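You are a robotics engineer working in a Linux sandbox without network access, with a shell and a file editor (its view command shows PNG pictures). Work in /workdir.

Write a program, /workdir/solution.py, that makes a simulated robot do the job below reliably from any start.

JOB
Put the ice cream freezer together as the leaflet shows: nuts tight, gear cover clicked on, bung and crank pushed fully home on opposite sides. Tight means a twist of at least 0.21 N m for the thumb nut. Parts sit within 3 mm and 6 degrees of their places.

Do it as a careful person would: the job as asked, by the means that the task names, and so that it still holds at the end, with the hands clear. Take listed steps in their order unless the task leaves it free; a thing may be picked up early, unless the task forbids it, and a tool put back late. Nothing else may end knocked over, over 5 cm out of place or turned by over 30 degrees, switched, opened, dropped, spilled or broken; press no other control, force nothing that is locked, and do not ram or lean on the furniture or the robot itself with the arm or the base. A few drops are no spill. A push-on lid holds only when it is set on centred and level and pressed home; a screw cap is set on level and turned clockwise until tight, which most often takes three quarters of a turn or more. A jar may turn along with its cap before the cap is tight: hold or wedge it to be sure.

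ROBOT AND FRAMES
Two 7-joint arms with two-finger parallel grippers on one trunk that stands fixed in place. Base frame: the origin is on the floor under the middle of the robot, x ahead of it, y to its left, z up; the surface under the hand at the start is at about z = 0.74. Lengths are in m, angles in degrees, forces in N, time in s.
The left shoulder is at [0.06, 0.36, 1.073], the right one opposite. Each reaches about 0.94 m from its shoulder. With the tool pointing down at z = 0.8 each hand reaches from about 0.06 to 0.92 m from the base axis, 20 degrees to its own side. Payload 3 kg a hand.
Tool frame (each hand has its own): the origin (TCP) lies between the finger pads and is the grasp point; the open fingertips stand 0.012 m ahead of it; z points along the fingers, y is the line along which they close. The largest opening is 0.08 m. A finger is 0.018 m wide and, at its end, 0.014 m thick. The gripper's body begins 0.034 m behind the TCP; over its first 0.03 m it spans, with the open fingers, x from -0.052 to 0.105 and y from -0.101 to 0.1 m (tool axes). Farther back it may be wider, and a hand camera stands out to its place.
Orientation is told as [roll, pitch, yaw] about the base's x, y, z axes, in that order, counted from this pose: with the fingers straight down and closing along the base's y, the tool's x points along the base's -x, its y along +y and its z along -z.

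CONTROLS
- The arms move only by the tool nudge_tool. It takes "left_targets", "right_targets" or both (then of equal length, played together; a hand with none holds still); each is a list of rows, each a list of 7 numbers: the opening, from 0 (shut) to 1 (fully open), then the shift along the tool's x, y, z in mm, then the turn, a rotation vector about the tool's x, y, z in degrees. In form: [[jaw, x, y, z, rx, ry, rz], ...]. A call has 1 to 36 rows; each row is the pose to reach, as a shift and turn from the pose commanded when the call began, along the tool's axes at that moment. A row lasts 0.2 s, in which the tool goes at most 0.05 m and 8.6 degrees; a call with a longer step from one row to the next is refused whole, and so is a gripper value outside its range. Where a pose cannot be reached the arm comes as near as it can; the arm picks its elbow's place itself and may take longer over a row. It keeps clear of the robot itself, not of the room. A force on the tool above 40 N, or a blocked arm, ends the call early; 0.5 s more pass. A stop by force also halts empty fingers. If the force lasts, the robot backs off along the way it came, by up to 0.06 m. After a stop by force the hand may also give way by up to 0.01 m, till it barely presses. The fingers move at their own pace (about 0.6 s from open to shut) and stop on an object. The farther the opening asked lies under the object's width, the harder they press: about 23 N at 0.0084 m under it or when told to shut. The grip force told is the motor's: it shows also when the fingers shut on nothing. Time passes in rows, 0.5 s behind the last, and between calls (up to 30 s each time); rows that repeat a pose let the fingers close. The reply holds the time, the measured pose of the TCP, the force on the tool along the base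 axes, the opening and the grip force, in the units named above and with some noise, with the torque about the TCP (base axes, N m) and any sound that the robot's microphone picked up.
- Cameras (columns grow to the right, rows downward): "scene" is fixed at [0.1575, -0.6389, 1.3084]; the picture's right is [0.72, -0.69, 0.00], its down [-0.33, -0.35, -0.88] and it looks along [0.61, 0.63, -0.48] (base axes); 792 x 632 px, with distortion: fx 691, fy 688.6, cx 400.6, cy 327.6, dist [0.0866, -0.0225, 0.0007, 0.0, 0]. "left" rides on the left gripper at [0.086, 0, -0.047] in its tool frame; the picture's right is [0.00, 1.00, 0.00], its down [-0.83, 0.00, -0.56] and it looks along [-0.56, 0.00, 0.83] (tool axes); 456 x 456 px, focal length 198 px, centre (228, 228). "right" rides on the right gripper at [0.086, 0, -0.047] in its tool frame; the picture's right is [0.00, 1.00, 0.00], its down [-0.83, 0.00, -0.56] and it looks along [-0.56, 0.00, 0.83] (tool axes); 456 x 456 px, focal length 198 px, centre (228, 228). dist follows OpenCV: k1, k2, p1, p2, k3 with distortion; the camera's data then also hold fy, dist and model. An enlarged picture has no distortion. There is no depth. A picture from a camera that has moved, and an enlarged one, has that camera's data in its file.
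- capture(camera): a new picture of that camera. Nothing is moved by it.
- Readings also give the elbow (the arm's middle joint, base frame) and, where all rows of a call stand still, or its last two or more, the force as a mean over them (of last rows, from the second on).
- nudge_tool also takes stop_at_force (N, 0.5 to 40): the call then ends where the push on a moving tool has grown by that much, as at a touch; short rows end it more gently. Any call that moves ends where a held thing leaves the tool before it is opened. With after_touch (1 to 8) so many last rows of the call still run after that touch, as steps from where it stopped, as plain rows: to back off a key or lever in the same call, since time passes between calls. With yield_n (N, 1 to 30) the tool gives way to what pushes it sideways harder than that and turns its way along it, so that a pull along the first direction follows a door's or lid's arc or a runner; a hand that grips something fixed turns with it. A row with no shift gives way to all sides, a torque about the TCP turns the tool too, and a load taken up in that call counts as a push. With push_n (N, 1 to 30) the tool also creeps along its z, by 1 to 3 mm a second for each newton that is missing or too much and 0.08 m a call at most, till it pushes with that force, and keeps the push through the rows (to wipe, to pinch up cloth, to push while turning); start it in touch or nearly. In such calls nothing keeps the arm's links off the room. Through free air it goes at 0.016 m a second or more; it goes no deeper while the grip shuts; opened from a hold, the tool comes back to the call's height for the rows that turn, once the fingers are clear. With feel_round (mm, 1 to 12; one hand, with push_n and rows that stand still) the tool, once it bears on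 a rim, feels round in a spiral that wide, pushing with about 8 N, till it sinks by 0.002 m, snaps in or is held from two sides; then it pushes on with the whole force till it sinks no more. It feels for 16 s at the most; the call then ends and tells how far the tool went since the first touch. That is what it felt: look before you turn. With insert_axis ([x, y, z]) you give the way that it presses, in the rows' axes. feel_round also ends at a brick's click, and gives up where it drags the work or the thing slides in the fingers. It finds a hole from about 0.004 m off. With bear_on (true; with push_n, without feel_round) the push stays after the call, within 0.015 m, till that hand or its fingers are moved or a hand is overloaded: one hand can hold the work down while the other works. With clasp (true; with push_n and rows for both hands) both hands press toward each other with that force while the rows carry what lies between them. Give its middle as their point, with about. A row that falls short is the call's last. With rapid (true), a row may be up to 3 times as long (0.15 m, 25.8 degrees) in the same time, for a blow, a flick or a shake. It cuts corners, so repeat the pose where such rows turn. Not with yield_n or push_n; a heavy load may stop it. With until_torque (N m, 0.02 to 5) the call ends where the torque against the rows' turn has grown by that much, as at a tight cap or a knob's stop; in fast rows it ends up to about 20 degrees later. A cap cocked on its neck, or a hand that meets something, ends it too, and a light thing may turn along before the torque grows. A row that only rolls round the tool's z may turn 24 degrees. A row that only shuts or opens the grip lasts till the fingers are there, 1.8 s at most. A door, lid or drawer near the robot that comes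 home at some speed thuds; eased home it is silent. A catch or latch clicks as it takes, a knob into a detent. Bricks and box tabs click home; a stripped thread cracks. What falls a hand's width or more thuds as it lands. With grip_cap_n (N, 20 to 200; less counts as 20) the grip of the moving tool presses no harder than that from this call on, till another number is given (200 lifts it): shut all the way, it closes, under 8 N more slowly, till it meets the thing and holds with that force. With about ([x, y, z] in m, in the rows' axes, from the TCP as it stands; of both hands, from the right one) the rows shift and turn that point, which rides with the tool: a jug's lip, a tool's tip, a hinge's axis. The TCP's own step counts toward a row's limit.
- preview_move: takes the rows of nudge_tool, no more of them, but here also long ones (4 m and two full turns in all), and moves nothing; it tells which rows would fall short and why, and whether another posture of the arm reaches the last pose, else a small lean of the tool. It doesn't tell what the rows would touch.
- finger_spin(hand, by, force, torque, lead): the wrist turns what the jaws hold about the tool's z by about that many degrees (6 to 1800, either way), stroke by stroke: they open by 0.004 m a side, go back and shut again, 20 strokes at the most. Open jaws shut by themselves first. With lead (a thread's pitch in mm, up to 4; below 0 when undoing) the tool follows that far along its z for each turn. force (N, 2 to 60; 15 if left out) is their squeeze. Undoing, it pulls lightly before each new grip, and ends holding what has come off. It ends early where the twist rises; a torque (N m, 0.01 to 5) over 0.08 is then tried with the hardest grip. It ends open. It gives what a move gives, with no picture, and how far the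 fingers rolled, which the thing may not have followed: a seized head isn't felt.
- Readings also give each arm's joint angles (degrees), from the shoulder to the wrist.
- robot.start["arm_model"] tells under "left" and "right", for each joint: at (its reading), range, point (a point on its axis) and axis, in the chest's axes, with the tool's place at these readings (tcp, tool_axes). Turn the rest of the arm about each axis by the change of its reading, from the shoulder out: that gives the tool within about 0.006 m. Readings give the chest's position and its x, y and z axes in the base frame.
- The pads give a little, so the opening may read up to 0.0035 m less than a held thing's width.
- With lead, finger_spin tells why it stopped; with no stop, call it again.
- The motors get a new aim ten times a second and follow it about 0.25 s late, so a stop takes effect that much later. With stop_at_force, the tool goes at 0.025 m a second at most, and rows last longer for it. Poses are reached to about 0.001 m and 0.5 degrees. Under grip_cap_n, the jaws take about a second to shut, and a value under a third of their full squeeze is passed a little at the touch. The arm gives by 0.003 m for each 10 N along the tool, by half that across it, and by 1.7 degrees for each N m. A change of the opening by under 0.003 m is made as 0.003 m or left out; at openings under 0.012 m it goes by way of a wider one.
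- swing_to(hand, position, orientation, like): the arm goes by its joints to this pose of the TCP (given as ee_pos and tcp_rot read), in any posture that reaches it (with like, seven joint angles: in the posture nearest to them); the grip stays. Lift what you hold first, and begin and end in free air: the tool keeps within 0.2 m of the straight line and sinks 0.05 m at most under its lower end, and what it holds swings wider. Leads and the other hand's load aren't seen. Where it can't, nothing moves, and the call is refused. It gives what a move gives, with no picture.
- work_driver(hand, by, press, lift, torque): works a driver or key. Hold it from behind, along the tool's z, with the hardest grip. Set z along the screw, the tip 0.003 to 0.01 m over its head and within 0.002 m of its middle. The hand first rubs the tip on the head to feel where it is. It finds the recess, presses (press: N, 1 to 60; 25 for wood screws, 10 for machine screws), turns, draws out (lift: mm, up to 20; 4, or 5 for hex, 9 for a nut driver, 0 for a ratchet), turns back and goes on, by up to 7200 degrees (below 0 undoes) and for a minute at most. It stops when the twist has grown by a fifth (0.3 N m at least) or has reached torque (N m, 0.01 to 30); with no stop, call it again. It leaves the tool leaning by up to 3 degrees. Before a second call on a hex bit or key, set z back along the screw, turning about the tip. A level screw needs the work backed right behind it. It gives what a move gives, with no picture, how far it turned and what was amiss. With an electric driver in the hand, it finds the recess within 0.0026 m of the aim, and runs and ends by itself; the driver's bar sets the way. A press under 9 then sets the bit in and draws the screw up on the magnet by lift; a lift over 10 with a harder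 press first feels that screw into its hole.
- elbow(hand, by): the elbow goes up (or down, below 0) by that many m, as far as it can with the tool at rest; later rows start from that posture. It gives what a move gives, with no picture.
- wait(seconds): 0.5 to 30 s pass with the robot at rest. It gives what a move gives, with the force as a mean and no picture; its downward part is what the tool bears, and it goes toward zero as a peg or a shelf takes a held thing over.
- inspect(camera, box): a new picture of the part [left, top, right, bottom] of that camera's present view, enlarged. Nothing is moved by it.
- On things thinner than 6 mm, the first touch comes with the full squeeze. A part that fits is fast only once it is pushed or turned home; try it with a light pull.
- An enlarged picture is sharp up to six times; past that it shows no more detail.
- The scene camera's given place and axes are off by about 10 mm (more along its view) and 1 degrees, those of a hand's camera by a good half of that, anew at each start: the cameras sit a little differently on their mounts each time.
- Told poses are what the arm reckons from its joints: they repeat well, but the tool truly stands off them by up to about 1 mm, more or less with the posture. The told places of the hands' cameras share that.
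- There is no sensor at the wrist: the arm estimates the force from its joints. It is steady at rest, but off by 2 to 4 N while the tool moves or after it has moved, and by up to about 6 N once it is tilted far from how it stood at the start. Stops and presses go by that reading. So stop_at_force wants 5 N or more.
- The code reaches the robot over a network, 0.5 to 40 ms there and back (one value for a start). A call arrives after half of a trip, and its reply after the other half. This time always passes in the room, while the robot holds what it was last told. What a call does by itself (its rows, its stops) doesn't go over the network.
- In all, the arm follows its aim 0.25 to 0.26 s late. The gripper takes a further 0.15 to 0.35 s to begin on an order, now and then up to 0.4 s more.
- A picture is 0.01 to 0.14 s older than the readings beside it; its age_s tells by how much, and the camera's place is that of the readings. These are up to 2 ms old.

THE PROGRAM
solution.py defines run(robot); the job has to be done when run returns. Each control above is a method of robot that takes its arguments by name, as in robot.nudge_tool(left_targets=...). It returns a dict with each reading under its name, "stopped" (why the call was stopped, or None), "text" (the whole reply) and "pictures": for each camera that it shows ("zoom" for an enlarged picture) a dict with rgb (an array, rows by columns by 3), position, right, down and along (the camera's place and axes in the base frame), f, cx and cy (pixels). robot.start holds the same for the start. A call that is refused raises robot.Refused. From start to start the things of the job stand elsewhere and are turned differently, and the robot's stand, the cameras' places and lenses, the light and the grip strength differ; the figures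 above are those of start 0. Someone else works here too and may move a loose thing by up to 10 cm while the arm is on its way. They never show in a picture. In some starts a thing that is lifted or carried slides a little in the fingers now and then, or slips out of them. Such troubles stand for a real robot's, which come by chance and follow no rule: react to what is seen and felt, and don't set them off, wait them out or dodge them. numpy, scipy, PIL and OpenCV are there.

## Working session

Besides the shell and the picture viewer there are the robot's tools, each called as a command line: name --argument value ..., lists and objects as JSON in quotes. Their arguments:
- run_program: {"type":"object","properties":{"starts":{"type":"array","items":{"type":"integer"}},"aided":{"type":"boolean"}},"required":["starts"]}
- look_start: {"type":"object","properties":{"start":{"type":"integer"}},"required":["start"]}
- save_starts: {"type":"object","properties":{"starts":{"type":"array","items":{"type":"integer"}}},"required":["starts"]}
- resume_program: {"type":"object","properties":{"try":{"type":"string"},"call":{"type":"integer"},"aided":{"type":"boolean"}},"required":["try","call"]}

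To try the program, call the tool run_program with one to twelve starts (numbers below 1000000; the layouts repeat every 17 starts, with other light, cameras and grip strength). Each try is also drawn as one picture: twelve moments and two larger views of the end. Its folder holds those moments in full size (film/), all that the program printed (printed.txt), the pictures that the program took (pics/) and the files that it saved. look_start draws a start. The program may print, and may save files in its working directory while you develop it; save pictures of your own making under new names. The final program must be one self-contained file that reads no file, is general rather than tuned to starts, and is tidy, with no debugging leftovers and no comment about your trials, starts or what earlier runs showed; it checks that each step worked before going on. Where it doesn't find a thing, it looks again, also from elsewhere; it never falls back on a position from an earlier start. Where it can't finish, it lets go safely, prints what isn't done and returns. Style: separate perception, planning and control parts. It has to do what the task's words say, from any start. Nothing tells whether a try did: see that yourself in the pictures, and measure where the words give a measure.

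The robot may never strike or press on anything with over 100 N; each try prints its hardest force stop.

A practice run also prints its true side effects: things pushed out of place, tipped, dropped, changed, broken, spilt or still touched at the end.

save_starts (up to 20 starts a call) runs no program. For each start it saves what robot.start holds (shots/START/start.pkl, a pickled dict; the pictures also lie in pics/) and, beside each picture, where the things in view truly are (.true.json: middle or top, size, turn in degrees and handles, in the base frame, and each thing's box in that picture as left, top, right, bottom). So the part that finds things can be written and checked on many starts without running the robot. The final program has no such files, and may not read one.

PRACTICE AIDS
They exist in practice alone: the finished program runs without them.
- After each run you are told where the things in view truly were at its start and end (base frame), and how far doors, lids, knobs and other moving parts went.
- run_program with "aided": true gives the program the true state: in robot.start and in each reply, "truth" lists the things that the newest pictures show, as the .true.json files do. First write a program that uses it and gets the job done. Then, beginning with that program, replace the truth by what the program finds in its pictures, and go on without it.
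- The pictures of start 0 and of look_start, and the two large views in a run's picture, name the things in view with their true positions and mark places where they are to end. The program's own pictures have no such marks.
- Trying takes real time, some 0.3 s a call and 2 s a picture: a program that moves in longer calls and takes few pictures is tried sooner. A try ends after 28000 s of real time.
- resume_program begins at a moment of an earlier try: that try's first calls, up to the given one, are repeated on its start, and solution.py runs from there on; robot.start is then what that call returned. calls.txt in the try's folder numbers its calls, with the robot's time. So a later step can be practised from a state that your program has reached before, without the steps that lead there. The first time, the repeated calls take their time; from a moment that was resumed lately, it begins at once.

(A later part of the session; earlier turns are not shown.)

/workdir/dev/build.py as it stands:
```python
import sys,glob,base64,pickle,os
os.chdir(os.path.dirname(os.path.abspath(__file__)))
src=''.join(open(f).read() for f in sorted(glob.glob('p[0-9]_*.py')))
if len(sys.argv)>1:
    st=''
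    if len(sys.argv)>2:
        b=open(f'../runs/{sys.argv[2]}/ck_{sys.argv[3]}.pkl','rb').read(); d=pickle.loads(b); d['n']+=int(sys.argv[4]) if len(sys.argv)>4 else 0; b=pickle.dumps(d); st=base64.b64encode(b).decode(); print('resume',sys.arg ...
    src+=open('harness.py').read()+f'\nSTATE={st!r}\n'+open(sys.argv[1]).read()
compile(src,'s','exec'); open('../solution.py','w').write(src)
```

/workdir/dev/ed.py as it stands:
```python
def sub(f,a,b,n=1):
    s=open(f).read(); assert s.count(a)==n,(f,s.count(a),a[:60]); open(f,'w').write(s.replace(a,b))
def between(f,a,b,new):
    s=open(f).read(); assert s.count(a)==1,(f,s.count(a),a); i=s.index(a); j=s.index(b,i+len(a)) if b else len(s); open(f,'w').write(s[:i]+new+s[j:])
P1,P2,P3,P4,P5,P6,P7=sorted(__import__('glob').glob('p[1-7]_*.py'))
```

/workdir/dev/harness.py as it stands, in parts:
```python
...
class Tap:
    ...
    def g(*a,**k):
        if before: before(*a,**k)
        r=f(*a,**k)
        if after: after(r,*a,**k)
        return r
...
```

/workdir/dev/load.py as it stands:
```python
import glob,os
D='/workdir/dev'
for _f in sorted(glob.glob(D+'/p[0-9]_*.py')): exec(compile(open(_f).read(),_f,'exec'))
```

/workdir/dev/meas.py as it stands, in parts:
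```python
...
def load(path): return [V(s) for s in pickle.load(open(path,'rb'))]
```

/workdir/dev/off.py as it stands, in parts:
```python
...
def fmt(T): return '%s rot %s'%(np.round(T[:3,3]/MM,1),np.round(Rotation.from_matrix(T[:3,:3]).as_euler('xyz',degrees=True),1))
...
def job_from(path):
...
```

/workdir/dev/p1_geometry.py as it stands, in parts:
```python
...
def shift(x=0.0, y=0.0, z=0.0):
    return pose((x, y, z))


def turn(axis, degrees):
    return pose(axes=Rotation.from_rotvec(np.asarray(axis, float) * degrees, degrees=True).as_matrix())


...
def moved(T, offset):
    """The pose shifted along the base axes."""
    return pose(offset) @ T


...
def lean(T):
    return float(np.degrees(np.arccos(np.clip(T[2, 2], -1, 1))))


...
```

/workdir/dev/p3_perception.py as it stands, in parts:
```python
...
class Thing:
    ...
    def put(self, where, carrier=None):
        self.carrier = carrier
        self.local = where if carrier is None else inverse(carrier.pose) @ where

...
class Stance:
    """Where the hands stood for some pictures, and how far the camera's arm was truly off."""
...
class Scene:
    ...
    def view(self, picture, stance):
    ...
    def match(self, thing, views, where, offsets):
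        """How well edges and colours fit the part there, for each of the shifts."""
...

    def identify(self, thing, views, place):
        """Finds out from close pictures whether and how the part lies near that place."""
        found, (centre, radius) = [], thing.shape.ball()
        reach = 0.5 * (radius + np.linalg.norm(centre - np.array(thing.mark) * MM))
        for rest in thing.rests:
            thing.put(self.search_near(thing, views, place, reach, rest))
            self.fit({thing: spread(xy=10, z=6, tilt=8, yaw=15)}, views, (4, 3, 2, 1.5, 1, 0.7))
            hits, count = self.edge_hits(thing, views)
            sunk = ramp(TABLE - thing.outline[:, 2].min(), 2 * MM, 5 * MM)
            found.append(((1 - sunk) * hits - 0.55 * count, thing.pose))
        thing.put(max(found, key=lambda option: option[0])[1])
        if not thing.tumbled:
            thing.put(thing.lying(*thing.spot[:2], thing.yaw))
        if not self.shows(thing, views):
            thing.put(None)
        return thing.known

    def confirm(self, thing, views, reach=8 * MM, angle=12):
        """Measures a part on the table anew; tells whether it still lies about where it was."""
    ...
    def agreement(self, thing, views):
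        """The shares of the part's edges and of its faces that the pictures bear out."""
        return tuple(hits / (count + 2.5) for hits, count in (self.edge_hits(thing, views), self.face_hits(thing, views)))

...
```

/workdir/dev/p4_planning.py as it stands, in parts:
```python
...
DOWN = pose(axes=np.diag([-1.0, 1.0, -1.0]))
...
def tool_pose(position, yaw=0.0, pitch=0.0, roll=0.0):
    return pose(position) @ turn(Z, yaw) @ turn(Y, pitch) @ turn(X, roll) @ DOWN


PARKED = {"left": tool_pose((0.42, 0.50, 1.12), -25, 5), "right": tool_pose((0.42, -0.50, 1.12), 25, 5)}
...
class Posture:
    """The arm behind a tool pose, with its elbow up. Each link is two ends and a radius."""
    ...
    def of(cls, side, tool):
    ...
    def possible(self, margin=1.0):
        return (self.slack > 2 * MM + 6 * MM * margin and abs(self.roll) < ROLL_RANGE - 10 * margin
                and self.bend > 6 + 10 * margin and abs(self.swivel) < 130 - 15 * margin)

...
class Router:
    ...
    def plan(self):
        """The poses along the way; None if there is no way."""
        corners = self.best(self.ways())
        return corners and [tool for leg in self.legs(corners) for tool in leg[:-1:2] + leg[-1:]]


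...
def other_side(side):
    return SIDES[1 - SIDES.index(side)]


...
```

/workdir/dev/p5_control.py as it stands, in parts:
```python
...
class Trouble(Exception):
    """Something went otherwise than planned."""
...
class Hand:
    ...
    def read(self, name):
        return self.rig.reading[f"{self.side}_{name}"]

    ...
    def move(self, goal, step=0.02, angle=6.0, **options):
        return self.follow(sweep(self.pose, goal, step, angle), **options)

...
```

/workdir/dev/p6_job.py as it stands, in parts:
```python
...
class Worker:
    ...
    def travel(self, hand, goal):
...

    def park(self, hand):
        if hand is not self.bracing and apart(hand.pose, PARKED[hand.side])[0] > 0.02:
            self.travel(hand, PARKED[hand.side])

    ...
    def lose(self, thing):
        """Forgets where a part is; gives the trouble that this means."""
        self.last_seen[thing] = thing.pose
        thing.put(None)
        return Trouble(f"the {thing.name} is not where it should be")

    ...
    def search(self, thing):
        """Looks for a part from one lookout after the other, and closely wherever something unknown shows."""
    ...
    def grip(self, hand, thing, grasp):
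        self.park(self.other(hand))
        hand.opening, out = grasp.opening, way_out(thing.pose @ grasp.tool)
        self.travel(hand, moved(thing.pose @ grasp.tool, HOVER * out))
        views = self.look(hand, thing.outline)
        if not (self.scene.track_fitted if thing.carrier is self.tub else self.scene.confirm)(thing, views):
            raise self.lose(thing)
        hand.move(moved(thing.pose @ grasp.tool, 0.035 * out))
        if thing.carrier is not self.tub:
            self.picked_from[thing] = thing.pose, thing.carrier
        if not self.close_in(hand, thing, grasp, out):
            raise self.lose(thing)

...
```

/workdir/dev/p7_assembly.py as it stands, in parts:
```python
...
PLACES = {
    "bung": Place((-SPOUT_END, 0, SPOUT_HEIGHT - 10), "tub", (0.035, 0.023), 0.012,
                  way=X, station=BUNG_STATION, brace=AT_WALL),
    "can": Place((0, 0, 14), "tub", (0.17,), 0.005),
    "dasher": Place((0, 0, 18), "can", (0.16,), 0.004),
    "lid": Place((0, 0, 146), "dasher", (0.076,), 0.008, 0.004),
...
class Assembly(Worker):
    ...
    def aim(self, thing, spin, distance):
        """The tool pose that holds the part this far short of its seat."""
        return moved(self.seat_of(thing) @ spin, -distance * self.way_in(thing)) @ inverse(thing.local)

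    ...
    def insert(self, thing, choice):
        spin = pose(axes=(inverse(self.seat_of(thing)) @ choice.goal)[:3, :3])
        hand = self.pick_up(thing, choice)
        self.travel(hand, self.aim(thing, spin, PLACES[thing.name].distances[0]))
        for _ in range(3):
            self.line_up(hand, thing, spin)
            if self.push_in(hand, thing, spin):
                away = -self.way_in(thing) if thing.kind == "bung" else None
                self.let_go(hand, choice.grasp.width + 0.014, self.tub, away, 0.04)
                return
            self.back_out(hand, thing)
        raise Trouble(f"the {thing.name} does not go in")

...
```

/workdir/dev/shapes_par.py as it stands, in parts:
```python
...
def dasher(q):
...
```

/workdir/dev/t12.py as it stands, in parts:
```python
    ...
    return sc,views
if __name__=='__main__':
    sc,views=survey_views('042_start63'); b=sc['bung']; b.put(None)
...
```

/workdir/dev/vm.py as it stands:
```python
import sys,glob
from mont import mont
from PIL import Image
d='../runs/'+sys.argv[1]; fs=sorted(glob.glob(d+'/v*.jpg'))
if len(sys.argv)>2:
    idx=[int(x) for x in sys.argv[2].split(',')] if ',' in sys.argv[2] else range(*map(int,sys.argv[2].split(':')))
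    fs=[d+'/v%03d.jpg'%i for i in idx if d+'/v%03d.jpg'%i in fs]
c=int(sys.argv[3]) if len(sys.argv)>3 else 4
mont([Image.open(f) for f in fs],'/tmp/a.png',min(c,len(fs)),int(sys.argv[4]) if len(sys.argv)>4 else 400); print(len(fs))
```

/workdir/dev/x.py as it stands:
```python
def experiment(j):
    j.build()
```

View /workdir/runs/044_start76/film.png

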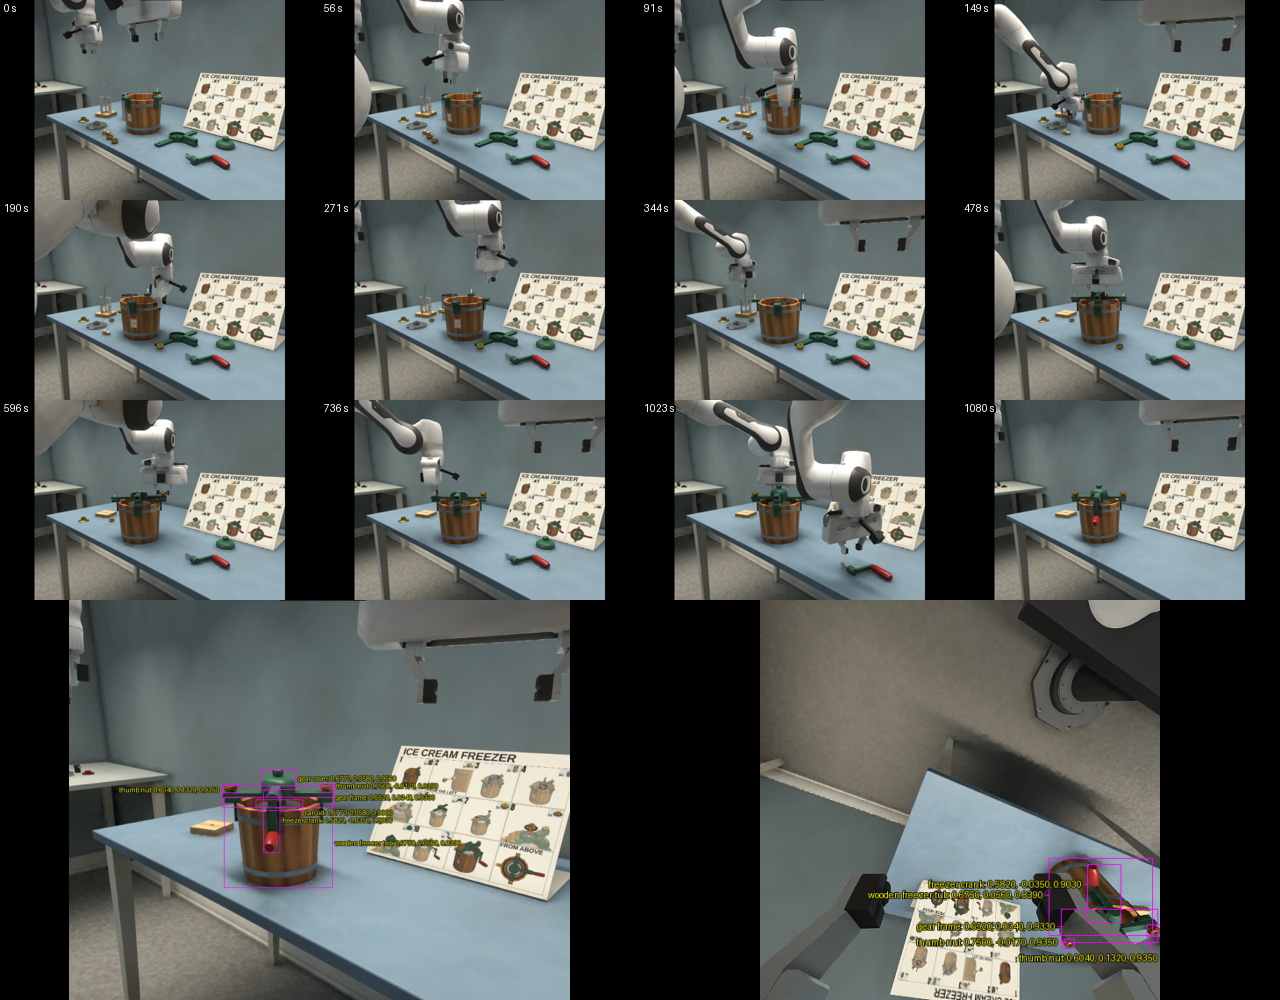

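```bash
cd /workdir/dev; python3 vm.py 044_start76 41,42,43,44,51,52 3 456; grep -h "agree dasher.*block" ../runs/04[24]_start*/log.txt | cut -c1-110; grep -h "find block" ../runs/044_start76/log.txt; grep -n "def dasher_shape" -A22 p2_parts.py
```

```text
6
#  agree dasher [0.96 0.92]  block [-0.9  0.7  4. ] rot [ 0.  -0.  -0.6] v43
#  agree dasher [0.98 0.88]  block [1.5 1.4 4. ] rot [ 0.   0.  89.9] v44
#  agree dasher [0.93 0.97]  block [-1.2 -0.2  4. ] rot [-0.   0.  90.5] v40
#  agree dasher [0.91 0.97]  block [-0.1 -0.6  4. ] rot [ 0.   0.  90.4] v45
#  agree dasher [0.85 0.98]  block [-1.2  0.4  4. ] rot [-0.  -0.   0.3] v46
#  agree dasher [0.91 0.97]  block [-0.6  1.7  4. ] rot [0.  0.  0.4] v40
#  agree dasher [0.89 0.97]  block [-0.8 -0.4  4. ] rot [ 0.   0.  91.1] v44
#  agree dasher [0.97 0.62]  block [-0.6  0.4  4. ] rot [-0.   0.   0.3] v40
#  agree dasher [0.52 0.37]  block [-0.6  0.4  4. ] rot [ 0.  0. 99.] v39
#  agree dasher [0.98 0.62]  block [0.1 0.1 4. ] rot [-0.  -0.  90.4] v43
#  agree dasher [0.97 0.62]  block [ 0.  -0.7  4. ] rot [ 0.  -0.  90.4] v48
#  agree dasher [0.95 0.62]  block [-1.3 -0.2  4. ] rot [ 0.  -0.   0.2] v40
#  agree dasher [0.84 0.98]  block [-1.1 -0.9  4. ] rot [0.  0.  0.3] v40
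#  agree dasher [0.95 0.62]  block [-0.3 -0.4  4. ] rot [ 0.   0.  89.7] v43
#  agree dasher [0.97 0.62]  block [ 0.1 -0.4  4. ] rot [ 0.  -0.  90.6] v43
#  agree dasher [0.92 0.85]  block [-0.8 -1.2  4. ] rot [ 0. -0. 90.] v43
#  agree dasher [0.97 0.89]  block [-1.7  0.4  4. ] rot [ 0.   0.  -0.1] v43
#  agree dasher [0.96 0.83]  block [-0.9 -0.4  4. ] rot [ 0.  -0.  89.7] v37
#  agree dasher [0.69 0.3 ]  block [ 0.3 -0.8  4. ] rot [ 0.  -0.  -2.5] v41
#  agree dasher [0.97 0.62]  block [ 0.2 -0.9  4. ] rot [ 0.  -0.  88.4] v47
#  agree dasher [0.85 0.98]  block [-1.8  0.3  4. ] rot [ 0.  -0.   0.4] v45
#  agree dasher [0.95 0.62]  block [-0.6 -0.1  4. ] rot [-0.  -0.   0.6] v40
#  agree dasher [0.94 0.71]  block [-0.3 -0.8  4. ] rot [ 0.   0.  90.2] v43
## [21] find block 6 [754.2 464.2 740. ] rot [ 0.  -0.  19.8] [0.8  0.84]
81:def dasher_shape():
82-    s = Shape()
83-    s.lathe([(0, 0), (4.5, 0), (4.5, 170), (0, 170)], "mirror")
84-    s.box((-3.45, -3.45, 170), (3.45, 3.45, 194), "mirror")
85-    s.outline((4.5, 115), (4.5, 170), 12)
86-    for a, b in zip(square(3.45, 170), square(3.45, 192)):
87-        s.line(a, b, 6)
88-    s.loop(square(3.45, 192), 3)
89-    s.loop(square(1.5, 194), 2)
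90-    for angle in (0, 90, 180, 270):
91-        wing, wooden = turn(Z, angle), angle % 180 == 90
92-        half = 2.5 if wooden else 1.6
93-        s.box((33, -half, 22), (40.5, half, 111), "wood" if wooden else "mirror", wing)
94-        for z in (22, 63, 104):
95-            s.box((4, -1.6, z), (33, 1.6, z + 7), "mirror", wing)
96-        for j in (1, -1):
97-            s.line((6, j * 1.6, 111), (33, j * 1.6, 111), 6, wing)
98-            s.line((40.5, j * half, 24), (40.5, j * half, 111), 10, wing)
99-    return s
100-
101-
102-def block_shape():
103-    s = Shape()
```

View /tmp/a.png

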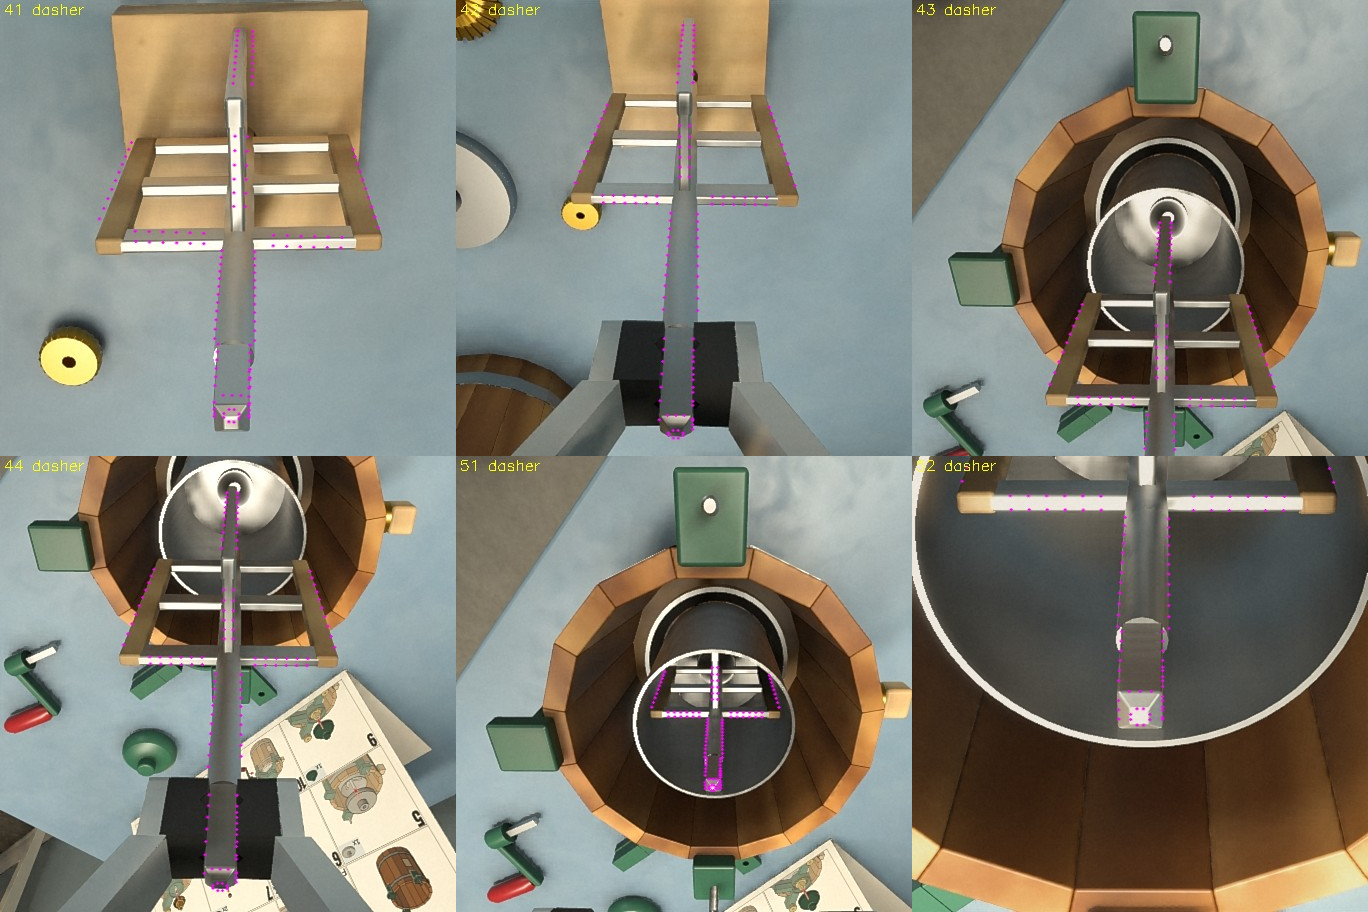

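```bash
cd /workdir/dev; cat off.py; ls ../runs/044_start76/pics | sed -n 1,8p; ls ../runs/044_start76/pics | grep -E "^1[5-7].*png"; sed -n 176,190p ../runs/044_start76/log.txt | cut -c1-150; sed -n 155,170p ../runs/044_start76/calls.txt | cut -c1-100
```

```text
exec(open('load.py').read())
import pickle,time
np.set_printoptions(suppress=True,linewidth=200)
def fmt(T): return '%s rot %s'%(np.round(T[:3,3]/MM,1),np.round(Rotation.from_matrix(T[:3,:3]).as_euler('xyz',degrees=True),1))
class R:
    Refused=Exception
def job_from(path):
    st=pickle.load(open(path,'rb')); r=R(); r.start=dict(st['reading'])
    job=(globals().get('Assembly') or Worker)(r); sc=job.scene
    for n,(l,c) in st['things'].items(): sc[n].local=l; sc[n].carrier=job.hands.get(c) or sc.things.get(c)
    sc.mounts=st['mounts']; sc.table_colours=st['tc']
    for s,h in job.hands.items(): h.opening=st['op'][s]
    sc['frame'].landmark='frame' not in st.get('to_do',['frame']); job.to_do=list(st.get('to_do',[]))
    return job
000_left.json
000_left.png
000_right.json
000_right.png
000_scene.json
000_scene.png
003_left.json
003_left.png
159_right.png
164_zoom.png
171_zoom.png
175_zoom.png
176_zoom.png
## [159] checkpoint dasher_159
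## [159] grip dasher left [753.  465.2 927. ] rot [180.  -0. 108.]
160 nudge_tool left 15 [0.4, -93.8, 413.7, -8.3, 0.1, 0.1, 72.2] {} -> [0.7551, 0.465, 0.9984] [0.0, -0.2, -72.2] F [-0.5, -1.3, -0.5] J [-22, 32, 17]
#  agree dasher [0.69 0.3 ]  block [ 0.3 -0.8  4. ] rot [ 0.  -0.  -2.5] v41
162 nudge_tool left 2 [0.4, 0.9, 0.4, 36.4, 0.0, 0.2, 1.0] {} -> [0.7555, 0.466, 0.9616] [-0.2, 0.3, -73.4] F [-0.2, 0.2, 1.2] J [-21, 34, 16] gap 0.0
163 nudge_tool left 2 [0.4, -0.2, -0.2, 26.6, -0.2, -0.3, -0.2] {'stop_at_force': 10} -> [0.755, 0.4663, 0.9356] [0.5, 0.1, -73.3] F [0.9, -0.4, -0.8]
164 nudge_tool left 1 [0.4, -0.5, 0.0, 8.6, 0.5, -0.1, -0.1] {'stop_at_force': 10} -> [0.7551, 0.4654, 0.9265] [0.0, -0.2, -73.3] F [0.0, -0.5, 0.9] J
165 nudge_tool left 2 [0.0, 0.0, 0.0, 0.0, 0.0, 0.0, 0.0] {} -> [0.7552, 0.4654, 0.9265] [0.0, -0.1, -73.3] F [-0.4, -0.4, 1.2] J [-21, 37, 16] gap 0.
166 nudge_tool left 3 [0.0, -0.0, 0.0, -10.0, 0.0, 0.0, 0.0] {} -> [0.7552, 0.4653, 0.9372] [0.1, -0.2, -73.3] F [0.3, -0.3, -2.0] J [-21, 36, 16] gap
167 nudge_tool left 3 [0.0, -0.1, 0.0, -20.0, 0.0, 0.0, 0.0] {} -> [0.7552, 0.4655, 0.9566] [0.0, -0.2, -73.3] F [0.0, 0.7, -2.0] J [-22, 35, 16] gap 
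#  agree dasher [0.94 0.  ]  left [ -0.   -0.1 181.6] rot [-179.8   -0.    90. ] v42
169 nudge_tool left 23 [0.0, -372.3, -200.3, -141.9, -0.0, 0.1, -29.0] {} -> [0.673, 0.0506, 1.1004] [-0.5, 0.1, -44.2] F [0.0, 1.1, 0.2] J [9, 26, 22
170 nudge_tool left 1 [0.0, 2.9, -1.1, 0.6, -0.5, -0.2, 0.1] {'stop_at_force': 10} -> [0.6706, 0.0524, 1.0993] [0.0, 0.1, -44.2] F [0.3, -0.9, -1.7] J
#  agree dasher [0.95 0.12]  left [  0.3   0.1 181.6] rot [-179.6   -0.    89.9] v43
#  agree tub [0.86 0.73]   [670.   52.1 741.1] rot [   0.    -0.  -134.1] v45
155 333.0 s nudge_tool
156 333.9 s nudge_tool
157 335.5 s nudge_tool
158 335.5 s inspect
159 335.6 s inspect
160 339.4 s nudge_tool
161 339.4 s inspect
162 340.5 s nudge_tool
163 342.1 s nudge_tool
164 342.9 s nudge_tool
165 344.3 s nudge_tool
166 345.4 s nudge_tool
167 346.5 s nudge_tool
168 346.6 s inspect
169 352.1 s nudge_tool
170 352.9 s nudge_tool
```

```bash
cd /workdir/dev; cat > t13.py <<'E'
exec(open('off.py').read())
import json,re,sys,os
from PIL import Image
def pic_view(d,sc,call,side,gap):
    """the picture taken by that call"""
    names=[l.split()[-1] for l in open(d+'calls.txt') if l[0].isdigit()]
    k=sum(n in('inspect','capture') for n in names[:call])
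    files=sorted((f for f in glob.glob(d+'pics/*.json') if 'true' not in f and not os.path.basename(f).startswith('000')),key=lambda f:int(os.path.basename(f).split('_')[0]))
    f=files[k-1]; p=json.load(open(f)); p['rgb']=np.array(Image.open(f[:-4]+'png').convert('RGB'))
    return f,p
def view_at(d,sc,call,side,gap):
    f,p=pic_view(d,sc,call,side,gap)
    ls=[l for l in open(d+'log.txt') if re.match(r'\d+ (nudge_tool|elbow) '+side,l) and int(l.split()[0])<call]
    m=re.search(r'-> \[(.*?)\] \[(.*?)\]',ls[-1]); pos,rot=[np.array(g.split(','),float) for g in m.groups()]
    tool=tool_pose(pos,*rot[::-1])
    return sc.view(p,Stance(side,{side:tool,other_side(side):PARKED[other_side(side)]},{side:gap,other_side(side):.06}))
if __name__=='__main__':
  for d in sorted(glob.glob('../runs/04[24]_start*/')):
    L=open(d+'log.txt').read().split('\n'); ii=[i for i,l in enumerate(L) if re.match('#  agree dasher.*block',l)]
    if not ii: continue
    i=ii[0]; prev=[l for l in L[:i] if re.match(r'\d+ ',l)][-1]; call=int(prev.split()[0])+1; side=prev.split()[2]
    job=job_from(glob.glob(d+'ck_dasher_*')[0]); sc=job.scene; t=sc['dasher']; v=[view_at(d,sc,call,side,.03)]
    start=t.pose; out=[]
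    for a in (0,90):
        t.put(start@turn(Z,a),t.carrier); sc.confirm(t,v); out+=list(sc.agreement(t,v))+[sc.match(t,v,t.pose,np.zeros((1,3)))[0]]
    print(d[-12:],np.round(out,2))
E
export OMP_NUM_THREADS=1; python3 t13.py
```

```text
042_start57/ [0.96 0.92 0.91 0.87 0.35 0.59]
042_start58/ [0.98 0.88 1.03 0.9  0.36 0.7 ]
042_start59/ [0.93 0.97 1.17 0.68 0.62 1.09]
042_start60/ [0.91 0.97 1.24 0.66 0.62 1.09]
042_start61/ [0.85 0.98 1.1  0.65 0.62 1.02]
042_start62/ [0.91 0.97 1.1  0.63 0.31 0.78]
042_start64/ [0.89 0.97 1.05 0.64 0.38 0.72]
042_start65/ [0.97 0.62 1.13 0.89 0.43 0.83]
042_start66/ [0.52 0.37 0.75 0.91 0.4  0.68]
042_start67/ [0.98 0.62 1.03 0.87 0.35 0.7 ]
042_start68/ [0.97 0.62 1.1  0.9  0.39 0.78]
044_start69/ [0.95 0.62 1.02 0.88 0.38 0.71]
044_start70/ [0.84 0.98 1.15 0.64 0.31 0.82]
044_start71/ [0.95 0.62 0.99 0.91 0.25 0.61]
044_start72/ [0.97 0.62 1.13 0.92 0.42 0.82]
044_start73/ [0.92 0.85 1.06 0.89 0.39 0.75]
044_start74/ [0.97 0.89 0.97 0.88 0.34 0.63]
044_start75/ [0.96 0.83 1.04 0.88 0.35 0.71]
044_start76/ [0.69 0.3  0.9  0.9  0.97 1.21]
044_start77/ [0.97 0.62 1.14 0.97 0.33 0.8 ]
044_start78/ [0.85 0.98 1.12 0.6  0.62 1.04]
044_start79/ [0.95 0.62 0.96 0.95 0.3  0.62]
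044_start80/ [0.94 0.71 1.05 0.87 0.36 0.72]
```

```bash
cd /workdir/dev; grep -h -B1 "slipped out" ../runs/04[24]_start*/log.txt | grep -v "^--" | grep -v "^##" | sed -E 's/nudge_tool//; s/\[0.0,[^]]*\] \{[^}]*\}//; s/F \[.*gap/gap/' | cut -c1-150; cat > t14.py <<'E'
exec(open('off.py').read())
for run in ('044_start73','044_start74','044_start69'):
    job=job_from(sorted(glob.glob(f'../runs/{run}/ck_crank_*'))[0]); t=job.scene['crank']; ch=job.plan(t)
    tool=ch.tools[-2]; print(run,fmt(tool@DOWN))
    for b in (0,.04,.08,.1,.12,.14,.16,.2):
        T=tool@shift(z=-b); a=Posture.of('right',T); print(b,np.round(T[:3,3],3),a.possible(),round(a.slack,3),round(a.bend),round(a.swivel),round(a.roll))
E
python3 t14.py
```

```text
239  right 13  -> [0.6102, -0.1193, 0.8804] [-0.1, 0.4, 105.1] gap 0.0 34 t 444.5 stopped in row 4 (right hand): the held thing left the tool   1.3s
470  right 15  -> [0.7512, -0.202, 0.9833] [-0.3, -1.0, 134.0] gap 0.0 30 t 875.0 stopped in row 5 (right hand): the held thing left the tool heard: t
333  right 17  -> [0.6101, -0.1215, 0.8804] [-0.1, 0.1, 105.0] gap 0.0 18 t 643.5 stopped in row 4 (right hand): the held thing left the tool   2.1s
63  left 3  -> [0.5781, 0.185, 0.7826] [-0.1, -0.3, -104.5] gap 0.0 24 t 132.4 stopped in row 3 (left hand): the held thing left the tool   1.2s
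478  right 12  -> [0.6292, -0.1832, 0.8611] [43.5, -0.3, 54.0] gap 0.0 18 t 908.6 stopped in row 7 (right hand): the held thing left the tool   10.2s
32  left 10  -> [0.6051, -0.0406, 0.7802] [0.2, -0.1, 0.0] gap 0.0 16 t 80.5 stopped in row 7 (left hand): the held thing left the tool   1.9s
511  right 22  -> [0.7873, -0.2727, 0.9146] [0.0, 0.0, 135.0] gap 0.0 15 t 954.2 stopped in row 5 (right hand): the held thing left the tool   1.8s
592  right 14  -> [0.7667, -0.2874, 0.8887] [0.0, -1.3, 112.5] gap 0.0 17 t 1127.1 stopped in row 11 (right hand): the held thing left the tool heard:
635  right 14  -> [0.747, -0.1839, 0.9559] [0.2, -0.6, 15.2] gap 0.0 17 t 1215.5 stopped in row 6 (right hand): the held thing left the tool heard: th
489  right 15  -> [0.5797, -0.1507, 0.8762] [53.1, 0.2, 73.2] gap 0.0 24 t 905.0 stopped in row 10 (right hand): the held thing left the tool   9.5s
334  left 12  -> [0.6299, 0.2594, 0.91] [0.0, 0.2, -44.9] gap 0.0 30 t 643.1 stopped in row 5 (left hand): the held thing left the tool heard: thud  1
32  right 10  -> [0.6697, -0.16, 0.7796] [0.3, -0.8, 44.9] gap 0.0 8 t 74.0 stopped in row 10 (right hand): the held thing left the tool   3.3s
160  left 25  -> [0.7391, 0.3969, 0.9788] [0.3, -0.2, -14.8] gap 0.0 28 t 339.5 stopped in row 4 (left hand): the held thing left the tool   1.7s
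565  right 23  -> [0.8352, -0.3003, 0.9494] [0.0, 0.0, 45.1] gap 0.0 26 t 1021.1 stopped in row 6 (right hand): the held thing left the tool heard: th
621  right 20  -> [0.5902, -0.1798, 0.8147] [-0.1, 0.2, 39.2] gap 0.0 28 t 1154.8 stopped in row 1 (right hand): the held thing left the tool   1.0s
680  right 16  -> [0.6279, -0.1798, 0.8397] [32.4, 0.1, 91.2] gap 0.0 28 t 1258.0 stopped in row 6 (right hand): the held thing left the tool   5.7s
044_start73 [540.2 -84.1 939.7] rot [89.9  0.1 45.8]
0 [ 0.54  -0.084  0.94 ] True 0.116 114 -61 -9
0.04 [ 0.569 -0.112  0.94 ] True 0.093 117 -60 -7
0.08 [ 0.598 -0.14   0.94 ] True 0.069 121 -59 -5
0.1 [ 0.612 -0.154  0.94 ] True 0.056 123 -59 -3
0.12 [ 0.626 -0.168  0.94 ] True 0.044 125 -59 -1
0.14 [ 0.641 -0.182  0.94 ] True 0.031 127 -60 1
0.16 [ 0.655 -0.196  0.94 ] True 0.018 130 -61 4
0.2 [ 0.684 -0.224  0.94 ] False -0.007 137 -68 16
044_start74 [537.5 -76.1 938.1] rot [90.3 -0.3 42.4]
0 [ 0.538 -0.076  0.938] True 0.128 111 -64 -10
0.04 [ 0.565 -0.106  0.938] True 0.107 114 -62 -8
0.08 [ 0.591 -0.135  0.938] True 0.084 118 -61 -6
0.1 [ 0.605 -0.15   0.938] True 0.073 119 -60 -5
0.12 [ 0.618 -0.165  0.938] True 0.06 121 -60 -4
0.14 [ 0.632 -0.179  0.937] True 0.048 123 -60 -2
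0.16 [ 0.645 -0.194  0.937] True 0.036 126 -61 0
0.2 [ 0.672 -0.224  0.937] True 0.011 131 -63 6
044_start69 [538.7 -82.5 939.7] rot [89.9  0.  45.3]
0 [ 0.539 -0.082  0.94 ] True 0.119 113 -61 -9
0.04 [ 0.567 -0.111  0.94 ] True 0.096 116 -60 -8
0.08 [ 0.596 -0.139  0.94 ] True 0.072 120 -59 -5
0.1 [ 0.61  -0.153  0.94 ] True 0.06 122 -59 -4
0.12 [ 0.624 -0.167  0.94 ] True 0.047 124 -59 -2
0.14 [ 0.638 -0.181  0.94 ] True 0.034 127 -60 0
0.16 [ 0.652 -0.195  0.94 ] True 0.021 129 -61 3
0.2 [ 0.681 -0.223  0.94 ] False -0.003 137 -68 16
```

```bash
cd /workdir/dev; python3 - <<'E'
from ed import *
sub(P7,'''        self.travel(hand, self.aim(thing, spin, PLACES[thing.name].distances[0]))
        for _ in range(3):
            self.line_up''','''        self.carry(hand, self.aim(thing, spin, PLACES[thing.name].distances[0]))
        for _ in range(3):
            self.line_up''')
sub(P6,'''    def park(self, hand):''','''    def carry(self, hand, goal):
        """Travels with a load. A hand that is to lie flat turns over farther back, well away from the table's edge."""
        farther_back = goal @ shift(z=-0.12)
        if lean(goal @ DOWN) > 65 and Posture.of(hand.side, farther_back).possible():
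            self.travel(hand, farther_back)
        self.travel(hand, goal)

    def park(self, hand):''')
sub(P6,'''            raise self.lose(thing)
        hand.move(moved(thing.pose @ grasp.tool, 0.035 * out))''','''            raise self.lose(thing)
        if thing.kind == "dasher" and self.scene.swap_wings(views):
            raise Trouble("the dasher's wooden wings point the other way")
        hand.move(moved(thing.pose @ grasp.tool, 0.035 * out))''')
sub(P3,'''    def identify(self, thing, views, place):''','''    def swap_wings(self, views):
        """Takes the dasher's steel wings for its wooden ones if the colours fit better so; tells whether it did."""
        dasher = self["dasher"]
        before, colour = dasher.local, self.agreement(dasher, views)[1]
        dasher.local = before @ turn(Z, 90)
        if self.agreement(dasher, views)[1] < colour + 0.15:
            dasher.local = before
        return dasher.local is not before

    def identify(self, thing, views, place):''')
E
python3 build.py; cat > t15.py <<'E'
exec(open('t13.py').read().split("if __name__")[0])
for d in sorted(glob.glob('../runs/04[24]_start*/')):
    L=open(d+'log.txt').read().split('\n'); ii=[i for i,l in enumerate(L) if re.match('#  agree dasher.*block',l)]
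    if not ii: continue
    i=ii[0]; prev=[l for l in L[:i] if re.match(r'\d+ ',l)][-1]; call=int(prev.split()[0])+1; side=prev.split()[2]
    job=job_from(glob.glob(d+'ck_dasher_*')[0]); sc=job.scene; t=sc['dasher']; v=[view_at(d,sc,call,side,.03)]
    start=t.pose; out=[]
    for a in (0,90):
        t.put(start@turn(Z,a),t.carrier); sc.confirm(t,v); out+=[sc.swap_wings(v)]
    print(d[-3:-1],out,end=' ')
E
python3 t15.py; echo; python3 mock.py 5 6 | cut -c1-200
```

```text
57 [False, True] 58 [False, True] 59 [False, False] 60 [False, True] 61 [False, True] 62 [False, True] 64 [False, True] 65 [False, True] 66 [False, True] 67 [False, True] 68 [False, True] 69 [False, True] 70 [False, True] 71 [False, True] 72 [False, True] 73 [False, True] 74 [False, True] 75 [False, True] 76 [True, False] 77 [False, True] 78 [False, True] 79 [False, True] 80 [False, True] 
layout 5/0: ok calls 312 rows 1710 pics 106 48s
    bung/l (down 608,216) first/l (down 610,-120) second/l (down 710,279) tub/l bung/l tub/l can/l dasher/l lid/l frame/r first/r second/l gear/l cover/r crank/r
layout 6/0: ok calls 315 rows 1742 pics 106 51s
    first/r (down 690,-180) second/l (down 610,220) tub/l lid/l (down 730,379) bung/l tub/l can/l dasher/l lid/l frame/r first/r second/l gear/l cover/r crank/r
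```

```bash
cd /workdir/dev; sed -i 's/\[1\] < colour + 0.15:/[1] < colour + 0.05:/' p3_perception.py; python3 build.py; python3 t15.py; echo; mkdir -p old/v45; cp p[0-9]_*.py old/v45/; python3 build.py x.py
```

```text
57 [False, True] 58 [False, True] 59 [False, True] 60 [False, True] 61 [False, True] 62 [False, True] 64 [False, True] 65 [False, True] 66 [False, True] 67 [False, True] 68 [False, True] 69 [False, True] 70 [False, True] 71 [False, True] 72 [False, True] 73 [False, True] 74 [False, True] 75 [False, True] 76 [True, False] 77 [False, True] 78 [False, True] 79 [False, True] 80 [False, True] 
```

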